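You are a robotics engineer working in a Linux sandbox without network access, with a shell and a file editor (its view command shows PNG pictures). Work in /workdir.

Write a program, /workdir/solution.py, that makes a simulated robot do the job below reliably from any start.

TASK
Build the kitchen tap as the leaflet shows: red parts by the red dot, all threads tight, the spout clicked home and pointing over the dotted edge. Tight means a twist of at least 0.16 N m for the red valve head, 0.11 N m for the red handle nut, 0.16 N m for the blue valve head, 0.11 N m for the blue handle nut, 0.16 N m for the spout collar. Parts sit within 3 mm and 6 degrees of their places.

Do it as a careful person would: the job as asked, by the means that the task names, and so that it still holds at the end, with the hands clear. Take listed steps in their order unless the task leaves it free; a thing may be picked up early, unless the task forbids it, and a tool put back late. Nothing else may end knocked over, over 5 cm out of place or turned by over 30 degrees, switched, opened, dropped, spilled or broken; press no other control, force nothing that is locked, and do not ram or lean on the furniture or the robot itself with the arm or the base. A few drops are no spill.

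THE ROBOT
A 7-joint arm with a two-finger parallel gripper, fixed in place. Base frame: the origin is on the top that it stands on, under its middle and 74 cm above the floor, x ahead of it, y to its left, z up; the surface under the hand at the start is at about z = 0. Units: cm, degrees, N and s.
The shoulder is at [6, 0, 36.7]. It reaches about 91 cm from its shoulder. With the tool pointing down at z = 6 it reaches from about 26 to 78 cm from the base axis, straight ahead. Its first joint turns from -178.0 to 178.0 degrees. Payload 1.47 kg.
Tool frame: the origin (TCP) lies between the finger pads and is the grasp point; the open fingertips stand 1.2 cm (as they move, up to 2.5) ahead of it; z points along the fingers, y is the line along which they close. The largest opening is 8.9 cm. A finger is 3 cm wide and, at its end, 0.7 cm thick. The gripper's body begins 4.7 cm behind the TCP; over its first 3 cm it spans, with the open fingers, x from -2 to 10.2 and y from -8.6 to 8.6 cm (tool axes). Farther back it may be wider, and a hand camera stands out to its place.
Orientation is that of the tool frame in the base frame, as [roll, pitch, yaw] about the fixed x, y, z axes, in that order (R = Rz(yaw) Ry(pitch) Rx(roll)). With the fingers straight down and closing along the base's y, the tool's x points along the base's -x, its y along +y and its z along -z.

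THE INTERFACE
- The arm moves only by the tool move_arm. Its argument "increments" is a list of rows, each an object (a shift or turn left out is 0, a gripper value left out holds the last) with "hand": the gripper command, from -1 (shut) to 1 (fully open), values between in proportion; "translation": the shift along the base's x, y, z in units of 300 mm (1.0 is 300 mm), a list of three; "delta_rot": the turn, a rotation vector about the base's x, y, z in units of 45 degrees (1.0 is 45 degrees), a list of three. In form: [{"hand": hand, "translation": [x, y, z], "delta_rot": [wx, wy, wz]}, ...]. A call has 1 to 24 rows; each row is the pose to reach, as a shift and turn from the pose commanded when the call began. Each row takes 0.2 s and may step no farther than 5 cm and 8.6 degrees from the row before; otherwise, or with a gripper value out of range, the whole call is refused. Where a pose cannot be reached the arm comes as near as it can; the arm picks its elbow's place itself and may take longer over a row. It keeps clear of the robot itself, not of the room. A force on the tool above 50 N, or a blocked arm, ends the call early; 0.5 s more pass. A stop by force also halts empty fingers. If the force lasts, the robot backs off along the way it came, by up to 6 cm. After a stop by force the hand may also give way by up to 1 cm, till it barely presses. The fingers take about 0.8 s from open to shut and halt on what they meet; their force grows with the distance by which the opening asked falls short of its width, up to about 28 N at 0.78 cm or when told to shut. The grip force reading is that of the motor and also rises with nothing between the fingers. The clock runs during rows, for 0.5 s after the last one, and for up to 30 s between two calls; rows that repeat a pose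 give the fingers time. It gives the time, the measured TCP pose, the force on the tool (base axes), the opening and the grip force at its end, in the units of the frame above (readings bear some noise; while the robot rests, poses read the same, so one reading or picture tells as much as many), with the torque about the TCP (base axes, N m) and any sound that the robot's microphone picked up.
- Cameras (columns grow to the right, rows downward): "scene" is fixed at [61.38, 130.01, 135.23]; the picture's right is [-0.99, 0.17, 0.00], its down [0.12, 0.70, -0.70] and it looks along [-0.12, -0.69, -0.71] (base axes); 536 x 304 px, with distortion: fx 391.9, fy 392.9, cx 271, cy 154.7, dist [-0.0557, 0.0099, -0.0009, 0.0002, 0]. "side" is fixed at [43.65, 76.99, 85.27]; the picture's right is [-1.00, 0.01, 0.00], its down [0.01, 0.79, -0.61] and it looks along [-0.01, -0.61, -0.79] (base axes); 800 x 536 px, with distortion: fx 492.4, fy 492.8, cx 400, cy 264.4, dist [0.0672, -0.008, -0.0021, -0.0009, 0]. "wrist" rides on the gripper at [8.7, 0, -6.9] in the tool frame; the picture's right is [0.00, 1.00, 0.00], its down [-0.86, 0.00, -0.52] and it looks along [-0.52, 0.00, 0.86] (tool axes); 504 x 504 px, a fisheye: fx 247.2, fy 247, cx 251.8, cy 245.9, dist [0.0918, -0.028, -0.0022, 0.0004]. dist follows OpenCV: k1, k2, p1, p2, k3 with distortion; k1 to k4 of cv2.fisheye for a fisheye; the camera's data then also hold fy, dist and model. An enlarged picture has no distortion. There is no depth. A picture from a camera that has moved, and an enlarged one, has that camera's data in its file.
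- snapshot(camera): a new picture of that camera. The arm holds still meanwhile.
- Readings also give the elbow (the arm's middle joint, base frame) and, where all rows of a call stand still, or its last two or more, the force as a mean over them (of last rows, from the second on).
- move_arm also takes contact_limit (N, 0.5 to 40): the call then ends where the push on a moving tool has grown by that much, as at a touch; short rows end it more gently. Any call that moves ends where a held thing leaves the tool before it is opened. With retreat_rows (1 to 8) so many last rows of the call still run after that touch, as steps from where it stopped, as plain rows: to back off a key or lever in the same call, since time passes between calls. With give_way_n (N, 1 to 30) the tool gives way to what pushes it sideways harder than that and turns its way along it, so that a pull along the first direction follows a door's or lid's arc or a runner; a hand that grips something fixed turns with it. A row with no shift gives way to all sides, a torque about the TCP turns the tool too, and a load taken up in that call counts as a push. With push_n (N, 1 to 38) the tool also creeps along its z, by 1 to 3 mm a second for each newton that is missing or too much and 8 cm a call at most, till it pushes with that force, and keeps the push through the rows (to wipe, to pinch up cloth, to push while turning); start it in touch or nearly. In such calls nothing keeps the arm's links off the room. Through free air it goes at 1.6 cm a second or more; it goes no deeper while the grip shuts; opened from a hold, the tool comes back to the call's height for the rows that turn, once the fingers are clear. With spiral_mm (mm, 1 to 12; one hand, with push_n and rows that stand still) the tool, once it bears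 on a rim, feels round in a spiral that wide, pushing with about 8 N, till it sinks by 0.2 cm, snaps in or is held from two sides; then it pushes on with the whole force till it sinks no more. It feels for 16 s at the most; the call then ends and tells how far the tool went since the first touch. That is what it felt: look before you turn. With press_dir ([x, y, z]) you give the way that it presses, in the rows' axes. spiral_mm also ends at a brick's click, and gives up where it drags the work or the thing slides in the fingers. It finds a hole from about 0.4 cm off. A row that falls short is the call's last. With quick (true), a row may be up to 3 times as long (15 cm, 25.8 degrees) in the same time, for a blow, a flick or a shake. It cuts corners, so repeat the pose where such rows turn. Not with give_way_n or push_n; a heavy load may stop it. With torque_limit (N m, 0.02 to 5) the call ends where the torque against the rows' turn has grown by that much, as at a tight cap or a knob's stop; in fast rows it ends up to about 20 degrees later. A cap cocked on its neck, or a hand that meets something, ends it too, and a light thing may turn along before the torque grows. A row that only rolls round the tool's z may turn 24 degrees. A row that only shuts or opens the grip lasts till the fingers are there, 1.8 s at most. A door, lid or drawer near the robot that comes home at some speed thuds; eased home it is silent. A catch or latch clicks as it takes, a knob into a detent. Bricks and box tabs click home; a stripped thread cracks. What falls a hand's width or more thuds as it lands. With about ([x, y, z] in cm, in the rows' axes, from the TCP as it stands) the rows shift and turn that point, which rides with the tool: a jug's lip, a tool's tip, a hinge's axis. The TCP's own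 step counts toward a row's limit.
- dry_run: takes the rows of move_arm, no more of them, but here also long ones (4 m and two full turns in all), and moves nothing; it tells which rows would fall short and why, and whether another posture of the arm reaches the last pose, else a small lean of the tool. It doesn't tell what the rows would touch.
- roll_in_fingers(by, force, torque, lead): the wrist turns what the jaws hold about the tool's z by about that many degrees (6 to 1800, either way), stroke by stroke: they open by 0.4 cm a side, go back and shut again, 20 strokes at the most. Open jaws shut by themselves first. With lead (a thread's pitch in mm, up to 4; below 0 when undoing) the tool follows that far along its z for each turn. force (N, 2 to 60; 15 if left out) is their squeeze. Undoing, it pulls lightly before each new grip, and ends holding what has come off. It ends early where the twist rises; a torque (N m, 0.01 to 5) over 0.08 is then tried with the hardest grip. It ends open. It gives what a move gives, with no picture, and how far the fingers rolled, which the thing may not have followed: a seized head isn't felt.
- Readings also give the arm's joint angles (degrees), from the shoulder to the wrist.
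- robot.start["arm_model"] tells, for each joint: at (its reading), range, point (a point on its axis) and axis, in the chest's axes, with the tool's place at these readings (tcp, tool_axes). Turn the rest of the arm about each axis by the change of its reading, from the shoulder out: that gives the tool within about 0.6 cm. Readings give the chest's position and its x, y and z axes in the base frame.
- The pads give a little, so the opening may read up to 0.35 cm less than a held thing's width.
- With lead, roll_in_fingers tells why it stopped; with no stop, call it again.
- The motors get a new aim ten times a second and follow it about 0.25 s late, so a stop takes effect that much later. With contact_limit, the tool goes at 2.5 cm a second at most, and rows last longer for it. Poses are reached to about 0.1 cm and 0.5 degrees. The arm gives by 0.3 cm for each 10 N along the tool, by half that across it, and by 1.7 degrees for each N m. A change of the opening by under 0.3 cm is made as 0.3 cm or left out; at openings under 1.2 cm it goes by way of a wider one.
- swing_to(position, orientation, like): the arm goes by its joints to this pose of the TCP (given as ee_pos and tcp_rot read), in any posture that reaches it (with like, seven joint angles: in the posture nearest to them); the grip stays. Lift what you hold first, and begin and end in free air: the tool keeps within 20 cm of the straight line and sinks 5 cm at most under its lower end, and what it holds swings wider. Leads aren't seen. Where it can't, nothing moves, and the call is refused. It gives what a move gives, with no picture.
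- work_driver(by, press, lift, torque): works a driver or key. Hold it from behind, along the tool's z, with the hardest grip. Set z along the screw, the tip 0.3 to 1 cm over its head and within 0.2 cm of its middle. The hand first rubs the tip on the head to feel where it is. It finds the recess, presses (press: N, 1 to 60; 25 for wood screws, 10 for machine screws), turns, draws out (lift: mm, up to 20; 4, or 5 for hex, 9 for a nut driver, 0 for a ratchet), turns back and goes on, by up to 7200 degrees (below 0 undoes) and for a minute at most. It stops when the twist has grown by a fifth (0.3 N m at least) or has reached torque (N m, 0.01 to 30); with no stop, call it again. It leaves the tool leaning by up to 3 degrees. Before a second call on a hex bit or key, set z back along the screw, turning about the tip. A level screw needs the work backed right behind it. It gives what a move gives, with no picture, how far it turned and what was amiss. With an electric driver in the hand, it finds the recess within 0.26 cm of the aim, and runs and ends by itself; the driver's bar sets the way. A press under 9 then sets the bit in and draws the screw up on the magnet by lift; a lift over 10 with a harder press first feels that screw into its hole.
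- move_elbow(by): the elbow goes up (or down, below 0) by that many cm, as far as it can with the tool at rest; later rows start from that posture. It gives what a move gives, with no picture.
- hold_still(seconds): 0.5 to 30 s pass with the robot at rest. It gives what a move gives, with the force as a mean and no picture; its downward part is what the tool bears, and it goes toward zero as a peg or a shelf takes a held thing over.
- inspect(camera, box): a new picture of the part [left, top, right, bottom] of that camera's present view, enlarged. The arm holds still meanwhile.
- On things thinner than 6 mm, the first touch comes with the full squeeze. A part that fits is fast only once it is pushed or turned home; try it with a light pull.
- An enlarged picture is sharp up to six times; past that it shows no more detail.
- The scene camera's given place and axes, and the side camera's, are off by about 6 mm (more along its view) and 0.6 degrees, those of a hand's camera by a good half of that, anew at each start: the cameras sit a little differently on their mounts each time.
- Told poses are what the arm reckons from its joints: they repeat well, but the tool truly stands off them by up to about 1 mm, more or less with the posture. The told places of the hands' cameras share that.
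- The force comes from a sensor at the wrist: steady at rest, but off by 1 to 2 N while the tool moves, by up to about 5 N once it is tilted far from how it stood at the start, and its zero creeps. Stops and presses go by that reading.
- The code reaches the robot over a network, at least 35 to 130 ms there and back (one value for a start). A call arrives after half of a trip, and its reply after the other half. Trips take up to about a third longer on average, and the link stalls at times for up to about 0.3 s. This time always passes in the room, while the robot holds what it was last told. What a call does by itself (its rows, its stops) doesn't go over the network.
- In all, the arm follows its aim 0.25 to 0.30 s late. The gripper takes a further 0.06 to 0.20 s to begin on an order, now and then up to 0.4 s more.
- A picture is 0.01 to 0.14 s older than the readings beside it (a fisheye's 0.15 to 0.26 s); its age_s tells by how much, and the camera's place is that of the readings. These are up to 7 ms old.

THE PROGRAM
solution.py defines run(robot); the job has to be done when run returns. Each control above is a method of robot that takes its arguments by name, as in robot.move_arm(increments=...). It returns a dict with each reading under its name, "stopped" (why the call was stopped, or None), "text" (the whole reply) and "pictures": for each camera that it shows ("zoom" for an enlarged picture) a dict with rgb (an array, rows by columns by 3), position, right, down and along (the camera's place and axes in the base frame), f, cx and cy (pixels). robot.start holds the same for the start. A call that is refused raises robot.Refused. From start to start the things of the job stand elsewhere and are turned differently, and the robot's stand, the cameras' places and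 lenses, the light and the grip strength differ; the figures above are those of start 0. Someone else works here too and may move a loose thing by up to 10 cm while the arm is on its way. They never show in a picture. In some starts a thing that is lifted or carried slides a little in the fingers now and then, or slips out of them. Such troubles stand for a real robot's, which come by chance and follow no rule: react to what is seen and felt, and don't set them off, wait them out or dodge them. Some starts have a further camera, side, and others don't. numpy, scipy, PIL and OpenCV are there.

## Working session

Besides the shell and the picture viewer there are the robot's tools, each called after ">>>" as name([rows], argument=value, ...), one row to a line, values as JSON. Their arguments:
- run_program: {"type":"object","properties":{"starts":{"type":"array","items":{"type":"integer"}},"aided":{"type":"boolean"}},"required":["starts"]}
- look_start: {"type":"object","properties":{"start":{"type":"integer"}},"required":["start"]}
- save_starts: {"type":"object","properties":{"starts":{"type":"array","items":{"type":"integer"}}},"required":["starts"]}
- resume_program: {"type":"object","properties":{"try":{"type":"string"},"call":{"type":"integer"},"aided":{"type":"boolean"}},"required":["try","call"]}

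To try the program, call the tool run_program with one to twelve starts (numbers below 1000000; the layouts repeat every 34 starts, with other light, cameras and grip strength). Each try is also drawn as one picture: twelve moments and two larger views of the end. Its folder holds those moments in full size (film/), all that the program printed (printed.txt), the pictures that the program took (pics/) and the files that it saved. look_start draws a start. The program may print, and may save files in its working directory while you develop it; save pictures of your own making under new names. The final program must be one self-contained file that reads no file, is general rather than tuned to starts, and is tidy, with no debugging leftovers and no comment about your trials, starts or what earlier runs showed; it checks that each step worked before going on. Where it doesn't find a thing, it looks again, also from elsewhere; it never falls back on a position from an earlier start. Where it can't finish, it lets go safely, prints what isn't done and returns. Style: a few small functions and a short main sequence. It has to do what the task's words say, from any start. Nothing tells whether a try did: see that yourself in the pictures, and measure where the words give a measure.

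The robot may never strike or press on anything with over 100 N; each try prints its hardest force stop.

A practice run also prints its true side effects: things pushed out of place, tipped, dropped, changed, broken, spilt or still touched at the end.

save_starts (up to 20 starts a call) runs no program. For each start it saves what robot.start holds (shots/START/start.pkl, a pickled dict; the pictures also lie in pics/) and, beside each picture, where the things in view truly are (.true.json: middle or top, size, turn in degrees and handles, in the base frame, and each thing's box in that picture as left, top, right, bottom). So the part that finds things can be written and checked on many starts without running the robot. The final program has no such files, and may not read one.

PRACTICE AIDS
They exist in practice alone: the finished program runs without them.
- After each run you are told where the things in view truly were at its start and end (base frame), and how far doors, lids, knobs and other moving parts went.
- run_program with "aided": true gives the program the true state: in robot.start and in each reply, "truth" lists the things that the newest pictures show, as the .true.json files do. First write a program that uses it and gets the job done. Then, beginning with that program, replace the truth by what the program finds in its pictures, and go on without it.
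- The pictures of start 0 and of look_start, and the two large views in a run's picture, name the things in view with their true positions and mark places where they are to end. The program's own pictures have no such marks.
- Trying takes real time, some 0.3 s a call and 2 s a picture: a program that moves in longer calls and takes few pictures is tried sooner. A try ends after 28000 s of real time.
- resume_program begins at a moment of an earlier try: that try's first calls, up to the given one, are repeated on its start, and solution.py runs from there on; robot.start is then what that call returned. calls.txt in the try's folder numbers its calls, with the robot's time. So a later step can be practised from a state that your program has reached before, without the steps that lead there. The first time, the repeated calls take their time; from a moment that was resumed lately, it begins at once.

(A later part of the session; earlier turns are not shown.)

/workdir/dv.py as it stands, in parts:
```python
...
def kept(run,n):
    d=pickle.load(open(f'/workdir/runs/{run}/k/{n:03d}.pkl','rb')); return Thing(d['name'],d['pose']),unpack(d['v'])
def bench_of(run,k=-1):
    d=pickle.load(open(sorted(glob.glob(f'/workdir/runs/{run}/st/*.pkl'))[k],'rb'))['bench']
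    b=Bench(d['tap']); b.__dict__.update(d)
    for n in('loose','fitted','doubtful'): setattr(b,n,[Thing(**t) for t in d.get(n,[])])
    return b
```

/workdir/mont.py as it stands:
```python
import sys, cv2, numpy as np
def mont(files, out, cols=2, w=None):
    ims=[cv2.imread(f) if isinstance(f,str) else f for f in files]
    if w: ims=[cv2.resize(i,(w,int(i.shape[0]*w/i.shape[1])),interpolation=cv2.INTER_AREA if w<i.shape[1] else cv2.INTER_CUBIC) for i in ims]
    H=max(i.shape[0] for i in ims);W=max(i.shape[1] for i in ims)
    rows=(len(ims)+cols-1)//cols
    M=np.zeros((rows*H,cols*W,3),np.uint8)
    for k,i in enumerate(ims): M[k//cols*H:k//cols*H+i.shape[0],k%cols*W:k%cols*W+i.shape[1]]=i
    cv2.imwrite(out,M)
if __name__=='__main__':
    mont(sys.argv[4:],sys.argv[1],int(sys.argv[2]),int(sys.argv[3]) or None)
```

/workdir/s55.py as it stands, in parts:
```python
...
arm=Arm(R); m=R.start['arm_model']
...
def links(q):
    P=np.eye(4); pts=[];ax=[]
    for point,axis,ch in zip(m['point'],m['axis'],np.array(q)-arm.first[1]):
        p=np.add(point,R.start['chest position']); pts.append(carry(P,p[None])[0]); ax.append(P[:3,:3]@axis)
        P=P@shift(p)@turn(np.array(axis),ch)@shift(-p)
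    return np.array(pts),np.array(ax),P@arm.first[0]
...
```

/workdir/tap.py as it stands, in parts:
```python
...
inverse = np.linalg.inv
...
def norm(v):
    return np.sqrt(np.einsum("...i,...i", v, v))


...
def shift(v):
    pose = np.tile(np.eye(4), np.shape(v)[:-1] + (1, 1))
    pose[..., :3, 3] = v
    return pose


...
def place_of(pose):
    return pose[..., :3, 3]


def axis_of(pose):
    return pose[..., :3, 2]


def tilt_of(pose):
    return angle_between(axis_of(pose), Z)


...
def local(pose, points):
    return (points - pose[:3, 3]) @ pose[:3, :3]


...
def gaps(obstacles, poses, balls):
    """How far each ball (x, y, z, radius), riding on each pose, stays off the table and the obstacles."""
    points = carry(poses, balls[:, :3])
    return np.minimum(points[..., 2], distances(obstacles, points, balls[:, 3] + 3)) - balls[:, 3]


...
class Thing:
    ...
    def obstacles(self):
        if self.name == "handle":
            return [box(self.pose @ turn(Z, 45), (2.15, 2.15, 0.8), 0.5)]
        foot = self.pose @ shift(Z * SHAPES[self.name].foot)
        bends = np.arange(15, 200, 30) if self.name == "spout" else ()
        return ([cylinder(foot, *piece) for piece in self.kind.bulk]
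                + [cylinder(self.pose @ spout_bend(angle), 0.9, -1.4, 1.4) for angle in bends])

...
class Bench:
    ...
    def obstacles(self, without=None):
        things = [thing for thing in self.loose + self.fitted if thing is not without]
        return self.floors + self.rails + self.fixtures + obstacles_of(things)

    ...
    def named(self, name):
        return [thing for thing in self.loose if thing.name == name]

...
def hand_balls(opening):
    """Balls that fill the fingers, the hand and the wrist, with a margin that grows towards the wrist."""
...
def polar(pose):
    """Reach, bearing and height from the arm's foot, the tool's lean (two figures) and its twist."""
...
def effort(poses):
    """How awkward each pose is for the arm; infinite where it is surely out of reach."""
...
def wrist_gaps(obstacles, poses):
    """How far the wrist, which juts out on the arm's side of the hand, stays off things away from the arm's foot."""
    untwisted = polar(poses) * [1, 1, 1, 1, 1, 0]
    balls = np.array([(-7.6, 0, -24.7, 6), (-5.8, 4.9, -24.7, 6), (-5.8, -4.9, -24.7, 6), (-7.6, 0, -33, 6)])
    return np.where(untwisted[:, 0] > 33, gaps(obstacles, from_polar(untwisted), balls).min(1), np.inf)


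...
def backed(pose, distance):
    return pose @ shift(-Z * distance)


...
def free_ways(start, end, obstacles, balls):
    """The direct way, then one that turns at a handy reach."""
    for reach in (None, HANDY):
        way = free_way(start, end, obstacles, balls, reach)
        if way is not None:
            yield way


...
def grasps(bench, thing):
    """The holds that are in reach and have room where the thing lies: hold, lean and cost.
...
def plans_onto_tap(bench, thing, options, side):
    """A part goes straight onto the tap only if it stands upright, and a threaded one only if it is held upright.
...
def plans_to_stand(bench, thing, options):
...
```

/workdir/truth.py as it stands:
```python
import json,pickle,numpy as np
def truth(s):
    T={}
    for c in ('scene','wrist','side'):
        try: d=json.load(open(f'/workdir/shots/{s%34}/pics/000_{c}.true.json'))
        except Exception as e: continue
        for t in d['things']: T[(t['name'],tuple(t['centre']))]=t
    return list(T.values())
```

```bash
cd /workdir && cat s55.py; cat dv.py; grep -n "" runs/029_start152/calls.txt | awk '$2>2125 && $2<2165' | cut -c1-100
```

```text
from dv import *
class R:
    start=pickle.load(open('shots/0/start.pkl','rb')); Refused=Exception
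arm=Arm(R); m=R.start['arm_model']
for k in m: print(k,m[k])
def links(q):
    P=np.eye(4); pts=[];ax=[]
    for point,axis,ch in zip(m['point'],m['axis'],np.array(q)-arm.first[1]):
        p=np.add(point,R.start['chest position']); pts.append(carry(P,p[None])[0]); ax.append(P[:3,:3]@axis)
        P=P@shift(p)@turn(np.array(axis),ch)@shift(-p)
    return np.array(pts),np.array(ax),P@arm.first[0]
if __name__=='__main__':
  for run,q in (('028_start118',[-26.3, 62.7, -36.3, 105.5, 15.2, -14.2, 38.3]),('028_start118',[-27.0, 64.8, -35.5, 103.3, 16.6, -14.8, 37.4]),('027_start84',[-82.8, 55.8, 18.0, 95.2, .2, 3.7, -31.3])):
    b=bench_of(run); pts,ax,T=links(q); print(run,'tool',place_of(T),polar(T)); print(np.hstack([pts,ax,local(T,pts)]))
    seg=np.vstack([np.linspace(pts[k],pts[k+1],8) for k in range(3,6)]+[np.linspace(pts[6],place_of(T),12)])
    for t in b.fitted+b.loose:
        d=distances(t.obstacles(),seg,30)
        if d.min()<11: print('   ',t.name,place_of(t.pose),d.min().round(1),local(T,seg[d.argmin()]))
"dev helpers"
import sys,glob,re,pickle,time; sys.path.insert(0,'/workdir')
from tap import *
from mont import mont
from truth import truth
np.set_printoptions(precision=2,suppress=True,linewidth=190)
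KIND={'chrome rosette':'rosette','fibre gasket':'gasket','valve plunger':'plunger','chrome shroud':'shroud','cross handle':'handle','red valve head':'red head','blue valve head':'blue head','red handle nut':'red nut','blue handle nut':'blue nut','spout collar':'collar'}
def dataset(s): return pickle.load(open(glob.glob(f'/workdir/runs/00[68]_start{s}/views.pkl')[0],'rb'))
STARTS=[0,1,2,4,5,7,10,11,13,14,16,18,23,25,27,31]
def mk(v,mount=np.eye(4),z=1.0):
    A=np.array([v['right'],v['down'],v['along']]).T; d=A@[(252-v['cx'])/v['f'],(252-v['cy'])/v['f'],1]
    hand=()
    if 'R' in v:
        P=shift(v['p']); P[:3,:3]=v['R']; b=hand_balls(8.9); b=b[b[:,2]>-7]; hand=np.column_stack([carry(P,b[:,:3]),b[:,3]])
    return View(v,(z-v['position'][2])/d[2],mount,hand)
def overlay(view,items,crop=None,size=400,gamma=.7):
    im=(255*(view.rgb[...,::-1]/255.)**gamma).astype(np.uint8); o=np.zeros(2); k=size/im.shape[1]
    if crop is not None:
        c=view.project(np.array(crop[0],float)); h=crop[1]/local(view.pose,np.array(crop[0],float))[2]*view.f; k=size/(2*h); o=c-h
    im=cv2.warpAffine(im,np.array([[k,0,-o[0]*k],[0,k,-o[1]*k]]),(size,size),flags=cv2.INTER_CUBIC)
    for sh,pose in items:
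        sh=SHAPES[sh] if isinstance(sh,str) else sh
        p,_,w=sh.outline(local(pose,view.eye))
        for u in (view.project(carry(pose,p[::2]))-o)*k:
            if abs(u).max()<3000: cv2.circle(im,(int(u[0]*16),int(u[1]*16)),10,(0,255,0),-1,cv2.LINE_AA,4)
    return im
def tpose(t): return shift(t['centre'])@turn(Z,t['yaw'])@turn(Y,t['tilt'])
def mount(s):
    x=np.load(f'/workdir/cal{s}.npy'); return shift(x[:3])@turn(np.degrees(x[3:6]))
def parfit(make,x0,views,spans,free=None):
    "make(x)->(shape,pose); fits x by edges"
    x=np.array(x0,float); logs=[v.logs() for v in views]
    from scipy.spatial import cKDTree
    for span in spans:
        sh,pose=make(x); J=[];r=[];W=[]
        alt=[make(x+0.02*np.eye(len(x))[k]) for k in range(len(x))]
        for v,L in zip(views,logs):
            p,a,w,o,c=edges_in(v,sh,pose,span)
            if len(p)==0: continue
            cols=[]
            for s2,p2 in alt:
                q=carry(p2,s2.outline(local(p2,v.eye))[0]); d,i=cKDTree(q).query(p)
                cols.append(np.clip(((q[i]-p)*a).sum(1)/0.02,-2,2)*(d<.15))
            J.append(np.array(cols).T); r.append(o); W.append(w*c)
        J=np.vstack(J);r=np.hstack(r);W=np.hstack(W); st=np.zeros(len(x))
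        for _ in range(5):
            T=J.T*W/(1+((r-J@st)/(span/3))**2); st=np.linalg.solve(T@J+.02*np.eye(len(x)),T@r)
        x+=st
    return x
def loadpic(f,M=np.eye(4),z=3):
    import json
    j=json.load(open(f[:-4]+'.json')); j['rgb']=cv2.imread(f)[...,::-1].copy(); j['position']=np.array(j['position']); return mk(j,M,z)
def devarm(robot,M):
    if 'wrist' not in (robot.start.get('pictures') or {}):
        r=robot.hold_still(seconds=.5); r['pictures']=robot.snapshot(camera='wrist')['pictures']; robot.start=r
    a=Arm(robot); a.mount=M; return a
_log=None
def say(*x):
    global _log
    if _log is None: _log=open('log.txt','w')
    print(*x,file=_log,flush=True)
def extra(r): return ' '.join(l for l in r['text'].split('\n') if not re.match(r'(clock|ee_pos|tcp_rot|force|torque|opening|grasp_force|joint|elbow|chest|mean|stopped in)',l))[:300]
def shapefit(make,x0,groups,spans):
    "groups: [(pose,views)], all poses fitted along with the shape's figures"
    from scipy.spatial import cKDTree
    x=np.array(x0,float); poses=[g[0] for g in groups]; n=len(x)
    for span in spans:
        sh=make(x); alt=[make(x+0.01*np.eye(n)[k]) for k in range(n)]; J=[];r=[];W=[]
        for gi,(_,views) in enumerate(groups):
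            pose=poses[gi]
            for v in views:
                p,a,w,o,c=edges_in(v,sh,pose,span)
                if len(p)==0: continue
                B=np.zeros((len(p),n+6*len(groups)))
                for k,s2 in enumerate(alt):
                    q=carry(pose,s2.outline(local(pose,v.eye))[0]); d,i=cKDTree(q).query(p); B[:,k]=np.clip(((q[i]-p)*a).sum(1)/0.01,-2,2)*(d<.04)
                B[:,n+6*gi:n+6*gi+6]=np.hstack([a,np.radians(np.cross(p-place_of(pose),a))*10])
                J.append(B); r.append(o); W.append(w*c)
        J=np.vstack(J);r=np.hstack(r);W=np.hstack(W); st=np.zeros(J.shape[1])
        for _ in range(5):
            T=J.T*W/(1+((r-J@st)/(span/3))**2); st=np.linalg.solve(T@J+.02*np.eye(len(st)),T@r)
        x+=st[:n]; poses=[shift(st[n+6*g:n+6*g+3])@turned(P,10*st[n+6*g+3:n+6*g+6]) for g,P in enumerate(poses)]
    return x,poses
def profile_view(v,P,h,rmax=2,k=130,gamma=.55,shape=None):
    ax=axis_of(P); e=unit(np.cross(ax,v.eye-place_of(P))); foot=place_of(P)-ax*h/2
    hs=np.arange(-.5,h+.5,1/k); rs=np.arange(-rmax,rmax,1/k)
    im=cv2.remap(v.rgb,np.float32(v.project(foot+hs[None,:,None]*ax+rs[:,None,None]*e)),None,1); im=(255*(im[...,::-1]/255.)**gamma).astype(np.uint8).copy()
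    for a in np.arange(0,h+.5,.5): cv2.putText(im,f'{a:g}',(int((a+.5)*k)-5,24),0,.4,(0,255,255)); cv2.line(im,(int((a+.5)*k),0),(int((a+.5)*k),10),(0,255,255))
    if shape is not None:
        for s in(-1,1): cv2.polylines(im,[np.int32([((p[1]+h/2+.5)*k,(s*p[0]+rmax)*k) for p in shape.profile])],False,(0,255,0))
    return im
def unpack(d):
    v=View.__new__(View); v.pose,v.f,v.centre,v.pixel=d['pose'],d['f'],d['centre'],d['pixel']; v.rgb=cv2.imdecode(d['jpg'],1)
    v.clear=np.unpackbits(d['clear'])[:v.rgb.shape[0]*v.rgb.shape[1]].reshape(v.rgb.shape[:2]); v.told=v.pose; return v
def survey_of(run,n=1):
    T,V=pickle.load(open(f'/workdir/runs/{run}/survey{n}.pkl','rb')); return T,[unpack(d) for d in V]
def kept(run,n):
    d=pickle.load(open(f'/workdir/runs/{run}/k/{n:03d}.pkl','rb')); return Thing(d['name'],d['pose']),unpack(d['v'])
def bench_of(run,k=-1):
    d=pickle.load(open(sorted(glob.glob(f'/workdir/runs/{run}/st/*.pkl'))[k],'rb'))['bench']
    b=Bench(d['tap']); b.__dict__.update(d)
    for n in('loose','fitted','doubtful'): setattr(b,n,[Thing(**t) for t in d.get(n,[])])
    return b
1525:1525 2128.7 s move_arm
1526:1526 2130.6 s move_arm
1527:1527 2131.6 s hold_still
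1528:1528 2131.7 s inspect
1529:1529 2132.7 s move_arm
1530:1530 2133.5 s move_arm
1531:1531 2135.7 s move_arm
1532:1532 2136.9 s move_arm
1533:1533 2138.6 s move_arm
1534:1534 2140.0 s move_arm
1535:1535 2140.2 s dry_run
1536:1536 2141.6 s move_arm
1537:1537 2142.7 s hold_still
1538:1538 2142.8 s inspect
1539:1539 2142.9 s dry_run
1540:1540 2145.8 s move_arm
1541:1541 2146.9 s hold_still
1542:1542 2146.9 s inspect
1543:1543 2149.2 s move_arm
1544:1544 2151.9 s dry_run
1545:1545 2152.1 s dry_run
1546:1546 2153.5 s move_arm
1547:1547 2154.6 s hold_still
1548:1548 2155.7 s move_arm
1549:1549 2157.1 s move_arm
1550:1550 2158.3 s move_arm
1551:1551 2158.5 s dry_run
1552:1552 2160.8 s move_arm
1553:1553 2161.8 s hold_still
1554:1554 2161.9 s inspect
1555:1555 2162.1 s dry_run
1556:1556 2164.9 s move_arm
```

```bash
cd /workdir && cat src/p4*
```

```text
# ---------------------------------------------------------------- finding things

MAP_CELL, MAP_SIZE = 0.25, 560
ON_TABLE = (2, 2, 0.001, 0.001, 0.001, 5)


def top_view(view, image, frame):
    """The picture as a map of the frame's x-y plane, and which cells of the map it shows."""
    plane = inverse(view.pose) @ frame @ shift(-FLAT * MAP_CELL * MAP_SIZE / 2)
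    lens = np.array([[view.f, 0, view.centre[0]], [0, view.f, view.centre[1]], [0, 0, 1]])
    matrix = lens @ (plane[:3, [0, 1, 3]] * [MAP_CELL, MAP_CELL, 1])
    image, shown = (cv2.warpPerspective(source, matrix, (MAP_SIZE, MAP_SIZE), flags=cv2.WARP_INVERSE_MAP | 1)
                    for source in (image, cv2.erode(np.float32(view.clear), np.ones((9, 9)))))
    cells = np.arange(MAP_SIZE)
    ahead = matrix[2, 0] * cells + matrix[2, 1] * cells[:, None] + matrix[2, 2] > 0
    return image, (shown > 0.99) & ahead


def mosaic(views, measure, frame):
    """The mean of a measure of the pictures, as a map; nearer views count for more."""
    total, count = np.zeros((2, MAP_SIZE, MAP_SIZE), np.float32)
    for view in views:
        image, shown = top_view(view, measure(view), frame)
        total, count = total + image * shown / view.pixel, count + shown / view.pixel
    return np.float32(total / np.maximum(count, 1e-6))


def peaks(values, apart, count, least=0.0):
    """The places of a map's highest peaks."""
    size = 2 * int(apart / MAP_CELL) + 1
    rows, columns = np.nonzero((values == cv2.dilate(values, np.ones((size, size)))) & (values > least))
    best = np.argsort(-values[rows, columns])[:count]
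    return np.column_stack([(np.column_stack([columns[best], rows[best]]) - MAP_SIZE / 2) * MAP_CELL, best * 0])


def cell_of(place):
    return tuple(np.clip(np.round(place[..., 1::-1] / MAP_CELL + MAP_SIZE / 2), 0, MAP_SIZE - 1).astype(int).T)


def table_cells(step):
    """Places all over the part of the table where things may lie, in the tap's frame."""
    return grid(np.arange(-56, 56, step), np.arange(-24, 44, step), [0])


def tints(view):
    logs = view.logs()
    return logs[..., 0] - logs[..., 1], logs[..., 1] - logs[..., 2]


def darker_wood(view):
    warm, yellow = tints(view)
    return np.clip((warm - 0.7 * yellow + 0.06) / 0.16, 0, 1) * np.clip(warm / 0.1 - 1, 0, 1)


def paper(view):
    warm, yellow = tints(view)
    return np.clip((0.6 - abs(warm + yellow)) / 0.4, 0, 1.3) * np.clip(view.logs()[..., 1] - 3.5, 0, 1)


def blue_cloth(view):
    return colours(view.logs())[BLUE]


def unrest(view):
    """High where edges run in all directions, which wood grain and shadows do not."""
    down, right = np.gradient(np.log(blur(np.float32(view.rgb), 0.1 / view.pixel) + 50), axis=(0, 1))
    xx, yy, xy = ((a * b).sum(-1) for a, b in ((right, right), (down, down), (right, down)))
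    scale = 1 / (xx + yy + (0.7 * view.pixel) ** 2)
    xx, yy, xy = (blur(product * scale, 0.8 / view.pixel) for product in (xx, yy, xy))
    return np.sqrt(np.maximum(xx + yy - np.hypot(xx - yy, 2 * xy), 0))


def tap_in(view):
    """The body's pose by its red and its blue dot, and how well it fits."""
    frame = shift([*view.eye[:2], DECK])
    logs, shown = top_view(view, view.logs(), frame)
    warm, yellow = logs[..., 0] - logs[..., 1], logs[..., 1] - logs[..., 2]
    shown = cv2.erode(np.uint8(shown), np.ones((9, 9)))
    reds, blues = (peaks((blur(tint, 1.5) - blur(tint, 5)) * shown, 2, 12, 0.01) + [*view.eye[:2], 0]
                   for tint in (warm - 0.5 * yellow, -warm - yellow))
    results = [(None, 0)]
    for red, blue in itertools.product(reds, blues):
        if abs(norm(red - blue) - 2 * DOT[0]) < 1.2:
            pose = shift((red + blue) / 2) @ turn(Z, heading(red - blue)) @ shift(-Y * DOT[1])
            pose, score = fit(SHAPES["deck"], pose, [view], (0.8, 0.4, 0.2), ON_TABLE)
            results.append((pose, score * view.shows(carry(pose, SHAPES["deck"].edges[:, :3])).mean()))
    return max(results, key=lambda result: result[1])


def patches(values, frame, half, count):
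    """Poses of the rectangles of this half size that stand out most from what lies before and beside them."""
    cells = grid(*[np.arange(-120, 121) * MAP_CELL] * 2, [0]).reshape(241, 241, 3).swapaxes(0, 1)
    best, spins = np.zeros((2, MAP_SIZE, MAP_SIZE), np.float32)
    for spin in range(-30, 31, 2):
        own = local(turn(Z, spin), cells)[..., :2]
        beyond = (abs(own) - half).max(-1)
        inner, outer = (beyond < 0) & (beyond > -2.5), (beyond > 0) & (beyond < 2.5) & (own[..., 1] > -half[1])
        score = cv2.filter2D(values, -1, np.float32(inner / inner.sum() - outer / outer.sum()))
        best, spins = np.maximum(best, score), np.where(score > best, spin, spins)
    return [frame @ shift(place) @ turn(Z, spins[cell_of(place)]) for place in peaks(best, 20, count, 0.2)]


def rise_of(name, tilt):
    """How far a part's middle lies over its lowest point."""
    return max(r * np.sin(np.radians(tilt)) - z * np.cos(np.radians(tilt)) for r, z, *_ in SHAPES[name].profile)


def lowest_of(thing):
    return thing.pose[2, 3] - rise_of(thing.name, tilt_of(thing.pose))


def lies_on_tap(thing):
    return thing.name != "spout" and lowest_of(thing) > DECK - 0.7


def resting(name, floors, tilts):
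    """The ways in which a part may stand, lean or lie over the origin, on floors of these heights."""
    poses = []
    for tilt in tilts:
        upright, flat = tilt % 180 == 0, rise_of(name, 0) < rise_of(name, 90)
        bearings = [0] if upright else range(0, 360, 45 if flat and tilt in KINDS[name].tilts else 15)
        spins = range(0, 90, 10 if upright else 23) if name == "handle" else [0]
        floor, bearing, spin = grid(list(floors), bearings, spins).T
        poses += [*shift(np.outer(floor + rise_of(name, tilt), Z)) @ turn(Z, bearing) @ turn(Y, tilt) @ turn(Z, spin)]
    return np.array(poses)


def refine(shape, pose, views, reach, swing):
    """The best pose within this reach and swing of the given one, and how well it fits."""
    spins = grid(*[np.linspace(-swing, swing, 5)] * 2, [0] if shape.round_about_z else [-swing / 2, 0, swing / 2])
    offsets = grid(*[np.linspace(-reach, reach, 9)] * 3)
    found = search(shape, pose @ turn(spins), offsets[norm(offsets) <= reach * 1.1], views, 1)
    return fit(shape, found[0][0], views, (0.15, 0.08, 0.05))


def views_of(points, views, count=3):
    """The sharpest few of the views that show the points, from directions well apart if there are such."""
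    showing = [view for view in views if view.shows(points).mean() > 0.85]
    for least in (9, 3):
        chosen = []
        for view in sorted(showing, key=lambda view: norm(view.eye - points[0]) / view.f):
            if all(angle_between(view.eye - points[0], other.eye - points[0]) > least for other in chosen):
                chosen.append(view)
        if len(chosen) > 1:
            break
    return chosen[:count]


def evidence(thing, by_chance=0.1):
    """A large outline is less likely than a small one to fit by chance, and flat parts seldom lie on their side."""
    size = norm(SHAPES[thing.name].walls[:, [2, 6]]).max()
    unusual = tilt_of(thing.pose) > 60 and thing.name != "spout" and rise_of(thing.name, 0) < rise_of(thing.name, 90)
    return (thing.score * (0.8 if unusual else 1) - by_chance) * np.sqrt(size)


def overlaps(thing, obstacles):
    """Whether the middle of the thing lies in or close to an obstacle."""
    balls = thing.balls()
    return (distances(obstacles, balls[:, :3]) < 0.4 * balls[:, 3]).any()


def pierces(thing, obstacles):
    """Whether the outside of the thing reaches well into an obstacle."""
    cores = [box(pose, np.maximum(half - 0.3, 0), max(corner - 0.3, 0)) for pose, half, corner in obstacles]
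    return (distances(cores, thing.hull()[:, :3]) == 0).any()


def spout_in(views, boards):
    """The spout, standing in its block on one of the boards."""
    stems = []
    for board, offset in itertools.product(boards, grid(*[np.arange(-12, 13, 3)] * 2, [-SHAPES["spout"].foot])):
        pose = board @ shift(offset)
        near = views_of(place_of(pose) + np.outer([-9, -4, 1, 6], Z), views, 4)
        stems += [(*search(SHAPES["stem"], pose[None], disc(2.1, 0.15), near, 1)[0], near)] if len(near) > 1 else []
    found = [spout_at(place_of(pose), 0.75, near) for pose, _, near in sorted(stems, key=lambda stem: -stem[1])[:16]]
    return max(found, key=lambda thing: thing.score, default=None)


def spout_at(place, reach, views):
    """The spout, standing with its bow at about this place; its weight makes it lean a little towards its outlet."""
    spin, lean = grid(np.arange(0, 360, 3), [0, 2]).T
    found = search(SHAPES["spout"], shift(place) @ turn(Z, spin) @ turn(Y, lean), disc(reach, 0.15), views, 2)
    fits = [fit(SHAPES["spout"], pose, views, (0.5, 0.3, 0.15, 0.08, 0.05), (1, 1, 0.1, 2, 2, 10)) for pose, _ in found]
    return Thing("spout", *max(fits, key=lambda result: result[1]))


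def streaks(view):
    """High where the picture is full of fine edges, as along a chrome tube."""
    slope = norm(norm(np.stack(np.gradient(view.logs(), axis=(0, 1)), -1)))
    return np.float32(saturate(slope * 0.02 / view.pixel))


def spout_guesses(views, frame):
    """The few likeliest poses of the spout on its side in the frame's x-y plane, by its shape in a map."""
    values, found, guesses = mosaic(views, streaks, frame), [], []
    cells = grid(*[np.arange(-70, 71) * MAP_CELL] * 2, [0]).reshape(141, 141, 3).swapaxes(0, 1)
    on_table = np.zeros_like(values)
    on_table[cell_of(table_cells(MAP_CELL) * 0.85)] = 1
    for face, bearing in itertools.product((90, -90), range(0, 360, 6)):
        pose = turn(Z, bearing) @ turn(X, face) @ shift(-X * 5)
        apart = distances(Thing("spout", pose).obstacles(), cells)
        on, beside = apart == 0, (apart > 0.6) & (apart < 2)
        scores = cv2.filter2D(values, -1, np.float32(on / on.sum() - beside / beside.sum())) * on_table
        found += [(scores[cell_of(place)], frame @ shift(place) @ pose) for place in peaks(scores, 10, 2)]
    for _, pose in sorted(found, key=lambda result: -result[0]):
        if len(guesses) < 5 and all(norm(carry(pose - other, SPOUT_MARKS)).max() > 3.5 for other in guesses):
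            guesses.append(pose)
    return guesses


def spout_lying(bench, views):
    """The spout, fallen on its side or propped up on something."""
    near = [(pose, views_of(carry(pose, SPOUT_MARKS), views))
            for height in (1.5, 3, 5) for pose in spout_guesses(views, bench.tap @ shift(Z * height))]
    found = [spout_near(bench, pose, some, 1) for pose, some in near if len(some) > 1]
    return max(found, key=lambda thing: thing.score, default=None)


def spout_near(bench, pose, views, doubt):
    """The spout, resting on what is under it about as given; the doubt is 1 if its tilt is unknown."""
    middle, shape, tube = shift([3, 0, -2]), SHAPES["bare spout"], place_of(on_axis("spout", np.arange(0.5, 31, 2)))
    fits = [(pose, 0)]
    for share in (doubt, doubt / 2, doubt / 4):
        spins = grid(*[np.linspace(-1, 1, count) * most for count, most in ((13, 24), (5, 6), (9, 24))])
        poses = fits[0][0] @ middle @ turn(spins * share) @ inverse(middle)
        points = carry(poses, tube).reshape(-1, 3)
        sunk = (bench.floor_heights(points) + 0.85 - points[:, 2]).reshape(len(poses), -1).max(1)
        fits += [fit(shape, guess, views, (0.25, 0.15, 0.08, 0.05), (0.5, 0.5, 0.04, 0.5, 0.5, 3))
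                 for guess, _ in search(shape, shift(np.outer(sunk, Z)) @ poses, disc(0.3 + 1.3 * share, 0.15), views, 5)]
        fits.sort(key=lambda result: -result[1])
    return Thing("spout", *fits[0])


def spout_in_hand(views, pose):
    """How the spout has swung between the fingers, by the two thin dark seals at its foot, and how clear they are."""
    swing, sway = grid(np.arange(-14, 14, 0.1), np.arange(-2.4, 2.5, 0.15)).T
    pivot, scores = shift(Z * 1.5), []
    poses = pivot @ turn(unit(np.cross(Y, axis_of(pose))), sway) @ turn(Y, swing) @ inverse(pivot) @ pose
    for view in views:
        arc = turn(Z, heading(local(pose, view.eye)) + np.arange(-60, 61, 6))[:, :3, 0] * 0.85
        lower, between, upper, over = (view.sample(carry(poses, arc + Z * (LOWER_SEAL + 0.3 * k))).mean(-1) for k in range(4))
        scores.append(np.minimum(saturate(np.minimum(between, over) - upper).mean(-1), saturate(between - lower).mean(-1)))
    scores = np.sort(scores, 0)[:-1].mean(0)
    return poses[scores.argmax()], scores.max()


POLE = np.array([-10, 17, 0])
STAND = [box(shift([-0.5, 4.25, 8.5]), (13.7, 17.45, 1.5)), box(shift([-0.5, 4.25, 5]), (13.2, 13, 5)),
         cylinder(shift(X * 6), 7, 10, 40), cylinder(shift(POLE), 5, 10, 100)]


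class Bench:
    """What is known of the table: the tap, the fixtures round it, and the parts."""

    def __init__(self, tap):
        self.tap, self.boards, self.rails = tap, [], []
        self.holder, self.block = None, None  # how the spout stands in its block, and the block
        self.loose, self.doubtful, self.fitted = [], [], []
        self.strays = set()  # the names of parts that may have fallen, and may lean anywhere
        self.floors = [box(tap @ shift([0, 1.14, DECK / 2]), (13.5, 6, DECK / 2))]
        self.fixtures, self.surveys = list(STAND), 0
        self.put_down, self.blocked = [], []  # where parts were set down, and poses of the tool at which grips failed
        for side in (BLUE_SIDE, MIDDLE, RED_SIDE):
            self.fixtures += [cylinder(self.socket(side), 1.45, DECK, 7), cylinder(self.socket(side), 1.15, 7, MOUTH)]

    def socket(self, side):
        return self.tap @ shift(X * side * SOCKET_PITCH)

    def seat(self, name, side):
        return self.socket(side) @ shift(Z * (KINDS[name].seat - SHAPES[name].foot)) @ turn(Z, 90)

    def obstacles(self, without=None):
        things = [thing for thing in self.loose + self.fitted if thing is not without]
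        return self.floors + self.rails + self.fixtures + obstacles_of(things)

    def wanted(self):
        """How many of each part are not yet on the tap."""
        if any(t.pose[2, 3] < 0 for t in self.fitted): return collections.Counter([n for n, _ in LEAFLET[len(self.fitted):]] + [t.name for t in self.fitted if t.pose[2, 3] < 0])  #D
        return collections.Counter(name for name, _ in LEAFLET[len(self.fitted):])

    def floor_heights(self, points):
        heights = np.zeros(len(points))
        for pose, half, _ in self.floors + self.rails:
            over = (abs(local(pose, points)) < half)[:, :2].all(1)
            heights[over] = np.maximum(heights[over], pose[2, 3] + half[2])
        return heights

    def restings(self, name, place):
        """The poses that a part may have over this place."""
        kind, floors = KINDS[name], set(self.floor_heights(place + disc(3.5, 0.5)).round(1))
        floors |= {2.0} if BOARD[2] in floors and not self.rails else set()
        poses = [resting(name, floors, kind.tilts)]
        if name in self.strays:
            perches = {floor + rise for floor in floors for rise in (0, 0.6, 1.2)}
            poses += [resting(name, perches, range(0, 90 if name == "gasket" else 181, 15))]
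            if any(norm((place - place_of(self.socket(side)))[:2]) < 2.5 for side in SIDES):
                poses += [resting(name, np.arange(kind.seat, kind.entry + 0.4, 0.4), (0, 12, 24, 36))]
        return shift(place * FLAT) @ np.concatenate(poses)

    def clash(self, thing, other):
        """Whether two things cannot both be there; a stray may lean on another part or hang over it."""
        apart = norm(place_of(thing.pose - other.pose))
        twins = thing.kind is other.kind and apart < 0.7 * thing.kind.bulk[0][0]
        if apart > 7 or twins:
            return twins
        strays = [(a, b) for a, b in ((thing, other), (other, thing)) if a.name in self.strays and a not in self.fitted]
        if strays:
            return all(pierces(a, b.obstacles()) for a, b in strays)
        return overlaps(thing, other.obstacles()) or overlaps(other, thing.obstacles())

    def has_room(self, thing):
        collides = pierces if thing.name in self.strays else overlaps
        return not (collides(thing, self.fixtures) or any(self.clash(thing, other) for other in self.fitted))

    def recognise(self, place, views, reach=2.2):
        """Which of the missing parts may lie at about this place."""
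        guesses = []
        for name in sorted(self.wanted().keys() - {"spout"}):
            found = search(SHAPES[name], self.restings(name, place), disc(reach, 0.16), views, 40 if name in self.strays else 2)
            guesses += itertools.islice(filter(self.has_room, (Thing(name, *guess) for guess in found)), 2)
        things = []
        for guess in sorted(guesses, key=lambda guess: -evidence(guess, 0.3))[:4]:
            if guess.score > 0.42:
                thing = Thing(guess.name, *refine(SHAPES[guess.name], guess.pose, views, 0.5, 8))
                things += [thing] if abs(lowest_of(thing) - lowest_of(guess)) < 0.6 and self.has_room(thing) else []
        return things

    def add_fixtures(self, views):
        """Finds the boards and the leaflet; tells whether all are there."""
        level = self.tap @ shift(Z * BOARD[2])
        boards = [fit(SHAPES["board"], pose, views, (0.4, 0.2, 0.1), ON_TABLE)[0]
                  for pose in patches(mosaic(views, darker_wood, level), level, BOARD[:2], 2)]
        feet = [foot for foot in patches(mosaic(views, paper, self.tap), self.tap, (21, 1.25), 5)
                if local(self.tap, place_of(foot))[1] < 0]
        sheets = [fit(SHAPES["leaflet"], foot @ shift(Y * 1.25), views, (1, 0.5, 0.25, 0.1), ON_TABLE) for foot in feet]
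        say('sheets', [(place_of(inverse(self.tap) @ p)[:2], round(s, 2)) for p, s in sheets])  #D
        sheet, score = max(sheets, key=lambda result: result[1], default=(None, 0))
        if score < 0.18 or len(boards) < 2:
            return False
        wall = self.tap @ shift([0, local(self.tap, place_of(sheet))[1] - 30, 50])
        self.boards = boards
        self.floors += [box(board @ shift(-Z * BOARD[2] / 2), BOARD * [1, 1, 0.5], 1.5) for board in boards]
        self.fixtures += [box(sheet @ LEAFLET_LEAN @ shift([0, -1, 15]), (21.5, 1.5, 15.5)), box(wall, (100, 10, 50)),
                          box(sheet @ shift([0, -10, 2]), (21.5, 8, 2)), box(sheet @ shift([0, -14, 8]), (21.5, 4, 8))]
        return True

    def spout_sightings(self, views):
        """Where the spout may be: in its block or, if it may have fallen, in its socket or on its side."""
        yield spout_in(views, self.boards)
        if "spout" in self.strays:
            seat = place_of(self.seat("spout", MIDDLE))
            near = views_of(seat + np.outer([-4, 1, 6], Z), views, 4)
            yield spout_at(seat, 0.3, near) if len(near) > 1 else None
            yield spout_lying(self, views)

    def note_block(self, spout):
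        foot = carry(spout.pose, Z[None] * -11.8)[0]
        frame = shift(foot * FLAT) @ turn(Z, heading(spout.pose[:3, 0]))
        self.fixtures = [fixture for fixture in self.fixtures if fixture is not self.block]
        self.holder, self.block = shift(Z * (foot[2] + 11.8)) @ frame, box(frame @ shift(Z * 3), (2.3, 2.3, 1.7))
        self.fixtures.append(self.block)

    def named(self, name):
        return [thing for thing in self.loose if thing.name == name]

    def find_rails(self):
        """Gaskets that lie above a board lie on a rail along it."""
        rails = []
        for board in self.boards:
            places = [local(board, place_of(thing.pose)) for thing in self.named("gasket")]
            across = [place[1] for place in places if (abs(place[:2]) < BOARD[:2]).all() and place[2] > 0.5]
            rails += [box(board @ shift([0, np.median(across), 0.4]), (11.7, 0.55, 0.4))] if across else []
        return rails

    def restless_places(self, views):
        """Places where something may lie, the likeliest first; a stray may also lie on the tap."""
        level = self.tap @ shift(Z * 1.5)
        interest = mosaic(views, unrest, level) * (blur(mosaic(views, blue_cloth, level), 10) < 0.25)
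        cells = table_cells(0.5)
        places = carry(level, cells[np.argsort(-interest[cell_of(cells)])[:len(cells) // 2]])
        places = places[(distances(self.fixtures, places) > 0.7) & (distances(self.fixtures, places + Z * 6) > 0)]
        deck = carry(self.tap, grid(np.arange(-12, 13, 3), [-3, 0, 3, 6], [DECK]))
        return np.vstack([deck, places]) if self.strays & self.wanted().keys() else places

    def list_parts(self, views):
        """Works through the restless places till all parts are surely found."""
        places, guesses, sure = self.restless_places(views), [], []
        spout, on_deck = self.named("spout"), (places[:, 2] > 3).sum()
        for count in range(-on_deck, 80):
            if len(places) == 0 or (len(sure) == self.wanted().total() and count > 2 * len(sure) + 4):
                break
            near = views_of(places[0] + disc(2.5, 2.5), views)
            guesses += self.recognise(places[0], near) if len(near) > 1 else []
            self.loose = spout + self.likeliest(guesses)
            sure = [thing for thing in self.loose if evidence(thing) > 0.24]
            places = places[(norm(places - places[0]) > 2.3) & (distances(obstacles_of(sure), places) > 0.8)]
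        self.rails = self.rails or self.find_rails()
        self.doubtful = [guess for guess in sorted(guesses, key=lambda guess: -evidence(guess))
                         if evidence(guess) > 0.05 and not any(self.clash(guess, thing) for thing in sure)]
        say('places', count, [(t.name, local(self.tap, place_of(t.pose)).round(1).tolist(), int(tilt_of(t.pose)), round(t.score, 2)) for t in self.loose])  #D

    def likeliest(self, guesses):
        """The best of the guesses that go together, no more of a kind than the leaflet has."""
        wanted, chosen = self.wanted(), []
        for guess in sorted(guesses, key=lambda guess: -evidence(guess)):
            if wanted[guess.name] > 0 and evidence(guess) > 0.1 and not any(self.clash(guess, other) for other in chosen):
                wanted[guess.name] -= 1
                chosen.append(guess)
        return chosen

    def note(self, thing):
        """Lists a thing, and strikes out what cannot be there as well."""
        self.loose = [other for other in self.loose
                      if other is not thing and (other.name == "spout" or not self.clash(thing, other))] + [thing]
        if thing.name == "spout" and thing.stands and norm(place_of(thing.pose - self.tap)[:2]) > 3:
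            self.note_block(thing)
```

```bash
cd /workdir && cat > s58.py <<'E'
from s55 import *
b=bench_of('029_start152')
for q in ([-56.7, 9.7, -.6, 139.4, .7, 18.5, -.3],[-52.2, -7.3, -4.6, 147.6, -.8, 24.7, .4],[-50.9, 8.9, -5.4, 145.8, 1.8, 10.4, -.8]):
    pts,ax,T=links(q); print('tool',place_of(T),polar(T),local(b.tap,place_of(T)), gaps(b.obstacles(),T,hand_balls(3.46)).min())
print([(t.name,place_of(t.pose)) for t in b.loose+b.fitted[-3:]])
th=b.named('red nut')[0]; th.pose=shift([34.4,-50.6,2.0]); 
G=grasps(b,th); print(len(G))
P=sorted(plans_onto_tap(b,th,G,1),key=lambda o:o[0])
for c,p in P[:6]: print(c,polar(th.pose@p.hold),polar(p.goal@p.hold))
E
./py s58.py | tail -12; ls runs/029_start152/pics | tail -40 | head -20
```

```text
tool_axes [[-1.0, -0.0023, 0.0004], [-0.0023, 1.0, -0.0011], [-0.0004, -0.0012, -1.0]]
tool [ 31.37 -39.64  16.82] [ 47.07 -57.38  16.82   0.17 -12.4   -0.24] [-9.77  0.83 16.82] -0.2878968619262722
tool [ 29.63 -35.97  23.14] [ 43.04 -56.69  23.14   0.26 -14.97   0.13] [-6.1   2.57 23.14] 20.35609007231958
tool [ 30.67 -37.71  15.32] [ 45.07 -56.81  15.32  -0.31 -14.94  -0.25] [-7.84  1.53 15.32] -0.2680310206650966
[('spout', array([ 33.32, -68.36,  14.72])), ('red nut', array([ 35.29, -63.94,   2.33])), ('handle', array([ 32.2 , -38.87,  12.3 ])), ('handle', array([ 32.2 , -20.87,  12.3 ])), ('blue nut', array([ 32.2 , -38.87,  13.9 ]))]
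1757
0.2972222186664482 [ 58.03 -60.7    3.97  -0.    -0.     0.7 ] [ 33.5  -38.54  15.87   0.     0.    -6.46]
0.29880297038810727 [ 58.03 -60.7    3.97  -0.    -0.     0.7 ] [ 33.5  -38.54  15.87   0.     0.     8.54]
0.3024752647865358 [ 58.03 -60.7    3.97  -0.     0.   -14.3 ] [ 33.5  -38.54  15.87   0.     0.    -6.46]
0.3035774469537421 [ 58.03 -60.7    3.97  -0.    -0.    15.7 ] [ 33.5  -38.54  15.87   0.     0.    -6.46]
0.3040560165081948 [ 58.03 -60.7    3.97  -0.     0.   -14.3 ] [ 33.5  -38.54  15.87   0.     0.     8.54]
0.3051581986754011 [ 58.03 -60.7    3.97  -0.    -0.    15.7 ] [ 33.5  -38.54  15.87   0.     0.     8.54]
914_zoom.json
914_zoom.png
915_zoom.json
915_zoom.png
918_zoom.json
918_zoom.png
919_zoom.json
919_zoom.png
920_zoom.json
920_zoom.png
921_zoom.json
921_zoom.png
922_zoom.json
922_zoom.png
925_zoom.json
925_zoom.png
926_zoom.json
926_zoom.png
927_zoom.json
927_zoom.png
```

```bash
cd /workdir && cat dbg.py; cat > s58.py <<'E'
from s55 import *
b=bench_of('029_start152')
n=len(glob.glob('runs/029_start152/k/*.pkl')); 
for k in range(n-3,n+1):
    try: t,v=kept('029_start152',k)
    except Exception as e: print(e); continue
    A=v.pose@inverse(arm.camera); print(k,t.name,polar(A),gaps(b.obstacles(),A,hand_balls(3.46)).min())
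th=b.named('red nut')[0]; th.pose=t.pose
G=grasps(b,th)
P=sorted(plans_onto_tap(b,th,G,1),key=lambda o:o[0])
end=backed(th.pose@P[0][1].hold,5)
for w in free_ways(A,end,b.obstacles(),hand_balls(3.46)):
    print(np.column_stack([polar(w),gaps(b.obstacles(),w,hand_balls(3.46)).min(1),wrist_gaps(b.obstacles(),w),effort(w)]))
E
./py s58.py | tail -42
```

```text
"development logging; lines that use it are stripped from the final program"
import re,os,sys,time,pickle,numpy as np,cv2
np.set_printoptions(precision=2,suppress=True,linewidth=250,legacy='1.25')
LIVE='/runs/' in os.getcwd(); T0=time.time(); clock=[0]; count=[0]
LIMIT=[float(v) for v in open('/workdir/limit.txt').read().split()]; troubles=[0]
def say(*x):
    x=[round(float(v),2) if isinstance(v,(float,np.floating)) else v for v in x]
    if LIVE:
        with open('log.txt','a') as f: print(*x,file=f)
        if x[0]=='TROUBLE': troubles[0]+=1
        if time.time()-T0>LIMIT[0] or troubles[0]>=LIMIT[1]: raise RuntimeError('dev limit')
    elif os.environ.get('SAY'): print(*x)
def extra(r): return ' '.join(l for l in r['text'].split('\n') if not re.match(r'(clock|ee_pos|tcp_rot|force|torque|opening|grasp_force|joint|elbow|chest|mean|stopped in)',l))[:200]
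def draw(view,shape,pose,size=300):
    im=(255*(view.rgb[...,::-1]/255.)**.8).astype(np.uint8); k=size/im.shape[1]; im=cv2.resize(im,(size,size),interpolation=cv2.INTER_AREA)
    p=shape.outline((view.eye-pose[:3,3])@pose[:3,:3])[0]
    for u in (view.project(p[::3]@pose[:3,:3].T+pose[:3,3])+.5)*k-.5:
        if abs(u).max()<3000: cv2.circle(im,(int(u[0]*16),int(u[1]*16)),9,(0,255,0),-1,cv2.LINE_AA,4)
    return im
def keep(views,thing,tag=''):
    if not LIVE: return
    SH=sys._getframe(1).f_globals['SHAPES']; os.makedirs('k',exist_ok=True)
    for v in views:
        im=draw(v,SH[thing.name],thing.pose); cv2.putText(im,f'{count[0]} {tag} {thing.name} {thing.score:.2f}',(2,12),0,.45,(0,0,255)); cv2.imwrite(f'k/{count[0]:03d}.jpg',im)
        pickle.dump(dict(name=thing.name,pose=thing.pose,tag=tag,v=dict(pose=v.pose,f=v.f,centre=v.centre,pixel=v.pixel,jpg=cv2.imencode('.png',v.rgb)[1],clear=np.packbits(v.clear))),open(f'k/{count[0]:03d}.pkl','wb')); count[0]+=1
    say('   [k',count[0]-1,']')
def keep_views(views,bench):
    if LIVE: pickle.dump((bench.tap,[dict(pose=v.pose,f=v.f,centre=v.centre,pixel=v.pixel,jpg=cv2.imencode('.png',v.rgb)[1],clear=np.packbits(v.clear)) for v in views]),open(f'survey{bench.surveys}.pkl','wb'))
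def state(arm,bench,tag):
    "what a resumed run needs"
    say('==',tag,'clock',arm.reply['clock'],'real',int(time.time()-T0))
    if LIVE:
        os.makedirs('st',exist_ok=True); d=dict(bench.__dict__); d.pop('guesses',0)
        for k in('loose','fitted','doubtful'): d[k]=[t.__dict__ for t in d[k]]
        pickle.dump(dict(bench=d,mount=arm.mount,aim=arm.aim,asked=arm.asked,clock=arm.reply['clock']),open(f"st/{arm.reply['clock']:07.1f}.pkl",'wb'))
at [-56.11, -29.21, 5.16, 140.86, 2.65, 68.23, 127.29]
range [[-175.0, 175.0], [-116.0, 118.0], [-175.0, 175.0], [-3.0, 181.0], [-175.0, 175.0], [-95.0, 178.0], [-175.0, 175.0]]
point [[6.0, 0.0, 0.0], [6.0, 0.0, 0.0], [-1.97, 11.87, 25.58], [0.96, 8.34, 28.13], [22.32, -18.99, 22.64], [22.32, -18.99, 22.64], [26.93, -25.03, 12.95]]
axis [[0.0, 0.0, 1.0], [0.8301, 0.5576, 0.0], [-0.2721, 0.4051, 0.8728], [0.7829, 0.6205, -0.0439], [0.5642, -0.738, -0.3702], [0.7942, 0.6076, -0.001], [-0.0004, -0.0012, -1.0]]
slides [False, False, False, False, False, False, False]
tcp [26.93, -25.05, -2.03]
tool_axes [[-1.0, -0.0023, 0.0004], [-0.0023, 1.0, -0.0011], [-0.0004, -0.0012, -1.0]]
129 red nut [ 45.95 -56.55  12.68  -0.54 -14.75  -0.16] -0.9612611557918687
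130 red nut [ 54.04 -64.53  12.69  -0.42   0.13  -0.17] 8.995863831130977
131 red nut [ 45.97 -56.64  12.67  -0.49 -14.98  -0.27] -1.0
[Errno 2] No such file or directory: '/workdir/runs/029_start152/k/132.pkl'
[[ 44.93 -56.6   16.54  -0.5  -14.98  -0.32   0.15  29.79   0.07]
 [ 43.9  -56.55  20.4   -0.51 -14.98  -0.36   3.64  30.34   0.07]
 [ 42.86 -56.5   24.27  -0.53 -14.98  -0.41  21.47  30.89   0.07]
 [ 45.38 -57.2   21.89  -0.27 -12.49  -0.23  19.14  29.36   0.05]
 [ 47.89 -57.9   19.51  -0.01 -10.    -0.05   2.11  27.91   0.03]
 [ 50.4  -58.6   17.13   0.24  -7.51   0.13   1.28  26.52   0.02]
 [ 52.91 -59.31  14.76   0.5   -5.03   0.31   2.19  25.21   0.01]
 [ 55.43 -60.01  12.38   0.76  -2.54   0.49   5.8   23.97   0.  ]
 [ 57.94 -60.71  10.     1.02  -0.05   0.67   6.29  22.8    0.  ]
 [ 57.94 -60.71  10.     1.02  -0.05   0.67   6.29  22.8    0.  ]
 [ 57.94 -60.71   8.94   1.02  -0.05   0.67   5.22  22.8    0.  ]
 [ 57.94 -60.71   8.94   1.02  -0.05   0.67   5.22  22.8    0.  ]
 [ 57.94 -60.71   8.94   1.02  -0.05   0.67   5.22  22.8    0.  ]]
[[ 41.98 -56.64  12.67  -0.49 -14.98  -0.27   0.64  28.57   0.07]
 [ 38.   -56.64  12.67  -0.49 -14.98  -0.27   1.65  11.27   0.07]
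 [ 38.   -56.64  12.67  -0.49 -14.98  -0.27   1.65  11.27   0.07]
 [ 38.   -58.06  15.43   0.01 -10.     0.11   8.23  32.43   0.03]
 [ 38.   -59.49  18.18   0.51  -5.02   0.5   11.1   32.9    0.01]
 [ 38.   -60.92  20.94   1.02  -0.05   0.88  13.99  32.66   0.  ]
 [ 38.   -60.92  20.94   1.02  -0.05   0.88  13.99  32.66   0.  ]
 [ 41.99 -60.92  20.94   1.02  -0.05   0.88  13.99  30.72   0.  ]
 [ 45.97 -60.92  20.94   1.02  -0.05   0.88  18.42  28.78   0.  ]
 [ 49.96 -60.92  20.94   1.02  -0.05   0.88  18.42  26.84   0.  ]
 [ 53.94 -60.92  20.94   1.02  -0.05   0.88  18.42  24.91   0.  ]
 [ 57.93 -60.92  20.94   1.02  -0.05   0.88  17.22  22.97   0.  ]
 [ 57.93 -60.92  20.94   1.02  -0.05   0.88  17.22  22.97   0.  ]
 [ 57.93 -60.92  20.94   1.02  -0.05   0.88  17.22  22.97   0.  ]
 [ 57.93 -60.85  16.94   1.02  -0.05   0.81  13.22  22.91   0.  ]
 [ 57.94 -60.78  12.94   1.02  -0.05   0.74   9.22  22.86   0.  ]
 [ 57.94 -60.71   8.94   1.02  -0.05   0.67   5.22  22.8    0.  ]]
```

```bash
cd /workdir && cat > s59.py <<'E'
from s55 import *
run='029_start122'
b=bench_of(run)
n=len(glob.glob(f'runs/{run}/k/*.pkl'))
t,v=kept(run,n-1); print(t.name,place_of(t.pose),axis_of(t.pose),polar(t.pose)[:2])
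b.loose=[x for x in b.loose if x.name not in('plunger','blue head')]+[t]
print([(x.name,place_of(x.pose).round(1)) for x in b.loose if norm(place_of(x.pose-t.pose))<20])
G=grasps(b,t); print(len(G))
for h,l,c in G[:10]: print(l,c,polar(t.pose@h),place_of(h))
P=sorted(plans_to_stand(b,t,G),key=lambda o:o[0]); print(len(P))
for c,p in P[:16]: print(round(c,2),polar(t.pose@p.hold),polar(p.goal@p.hold),tilt_of(p.goal))
E
./py s59.py | tail -32; grep -c dry runs/029_start122/log.txt; tail -30 runs/029_start122/log.txt | cut -c1-250
```

```text
at [-56.11, -29.21, 5.16, 140.86, 2.65, 68.23, 127.29]
range [[-175.0, 175.0], [-116.0, 118.0], [-175.0, 175.0], [-3.0, 181.0], [-175.0, 175.0], [-95.0, 178.0], [-175.0, 175.0]]
point [[6.0, 0.0, 0.0], [6.0, 0.0, 0.0], [-1.97, 11.87, 25.58], [0.96, 8.34, 28.13], [22.32, -18.99, 22.64], [22.32, -18.99, 22.64], [26.93, -25.03, 12.95]]
axis [[0.0, 0.0, 1.0], [0.8301, 0.5576, 0.0], [-0.2721, 0.4051, 0.8728], [0.7829, 0.6205, -0.0439], [0.5642, -0.738, -0.3702], [0.7942, 0.6076, -0.001], [-0.0004, -0.0012, -1.0]]
slides [False, False, False, False, False, False, False]
tcp [26.93, -25.05, -2.03]
tool_axes [[-1.0, -0.0023, 0.0004], [-0.0023, 1.0, -0.0011], [-0.0004, -0.0012, -1.0]]
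plunger [29.54 -8.17  1.82] [-0.62 -0.75 -0.22] [ 24.92 -19.14]
[('red head', array([33.6,  6.1,  2.3])), ('gasket', array([17. , -0.2,  2.1])), ('gasket', array([17.1,  7.3,  2.1])), ('gasket', array([17.1, -7.7,  2.1])), ('red nut', array([ 18.2, -24.3,   0.7])), ('plunger', array([29.5, -8.2,  1.8]))]
0
0
0
TROUBLE no room
TROUBLE the hand does not get at the plunger [-23.5, -20.8, 5.3, 175.7, 3.4, 40.3, 77.3]
  examined plunger [21.77  2.8   1.87] [('plunger', 0.43, 101, 0.05), ('plunger', 0.43, 101, 0.05)]
   [k 52 ]
TROUBLE no room
TROUBLE the hand does not get at the plunger [-22.6, -20.9, 4.5, 175.8, 2.8, 40.2, 78.3]
  examined plunger [21.78  2.79  1.83] [('plunger', 0.45, 101, 0.04), ('plunger', 0.46, 101, 0.04), ('collar', 0.1, 94, 1.23)]
   [k 54 ]
TROUBLE no room
TROUBLE the hand does not get at the plunger [-21.9, -20.5, 3.6, 175.6, 2.2, 40.1, 78.3]
  examined plunger [21.77  2.78  1.87] [('plunger', 0.38, 100, 0.02), ('plunger', 0.39, 100, 0.02), ('handle', 0.11, 171, 1.22)]
   [k 56 ]
TROUBLE no room
TROUBLE the hand does not get at the plunger [-21.5, -20.9, 2.6, 175.7, 1.9, 40.4, 78.1]
  examined plunger [21.76  2.79  1.89] [('plunger', 0.45, 101, 0.06), ('plunger', 0.45, 101, 0.06), ('collar', 0.14, 81, 2.0)]
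   [k 58 ]
TROUBLE no room
TROUBLE the hand does not get at the plunger [-21.0, -20.9, 2.1, 175.8, 1.5, 40.2, 78.6]
  examined plunger [21.78  2.79  1.83] [('plunger', 0.48, 101, 0.01), ('plunger', 0.48, 101, 0.01)]
   [k 60 ]
TROUBLE no room
TROUBLE the hand does not get at the plunger [-19.2, -20.8, -0.1, 175.8, 0.1, 40.2, 79.7]
  examined plunger [21.78  2.79  1.84] [('plunger', 0.46, 101, 0.01), ('plunger', 0.45, 101, 0.01)]
   [k 62 ]
TROUBLE no room
TROUBLE the hand does not get at the plunger [-19.0, -20.8, -0.1, 175.9, -0.2, 40.1, 79.9]
  examined plunger [21.77  2.79  1.83] [('plunger', 0.45, 102, 0.03), ('plunger', 0.46, 102, 0.03), ('collar', 0.11, 99, 1.1)]
   [k 64 ]
TROUBLE no room
TROUBLE the hand does not get at the plunger [-17.3, -20.6, -2.6, 175.8, -1.3, 40.0, 80.3]
```

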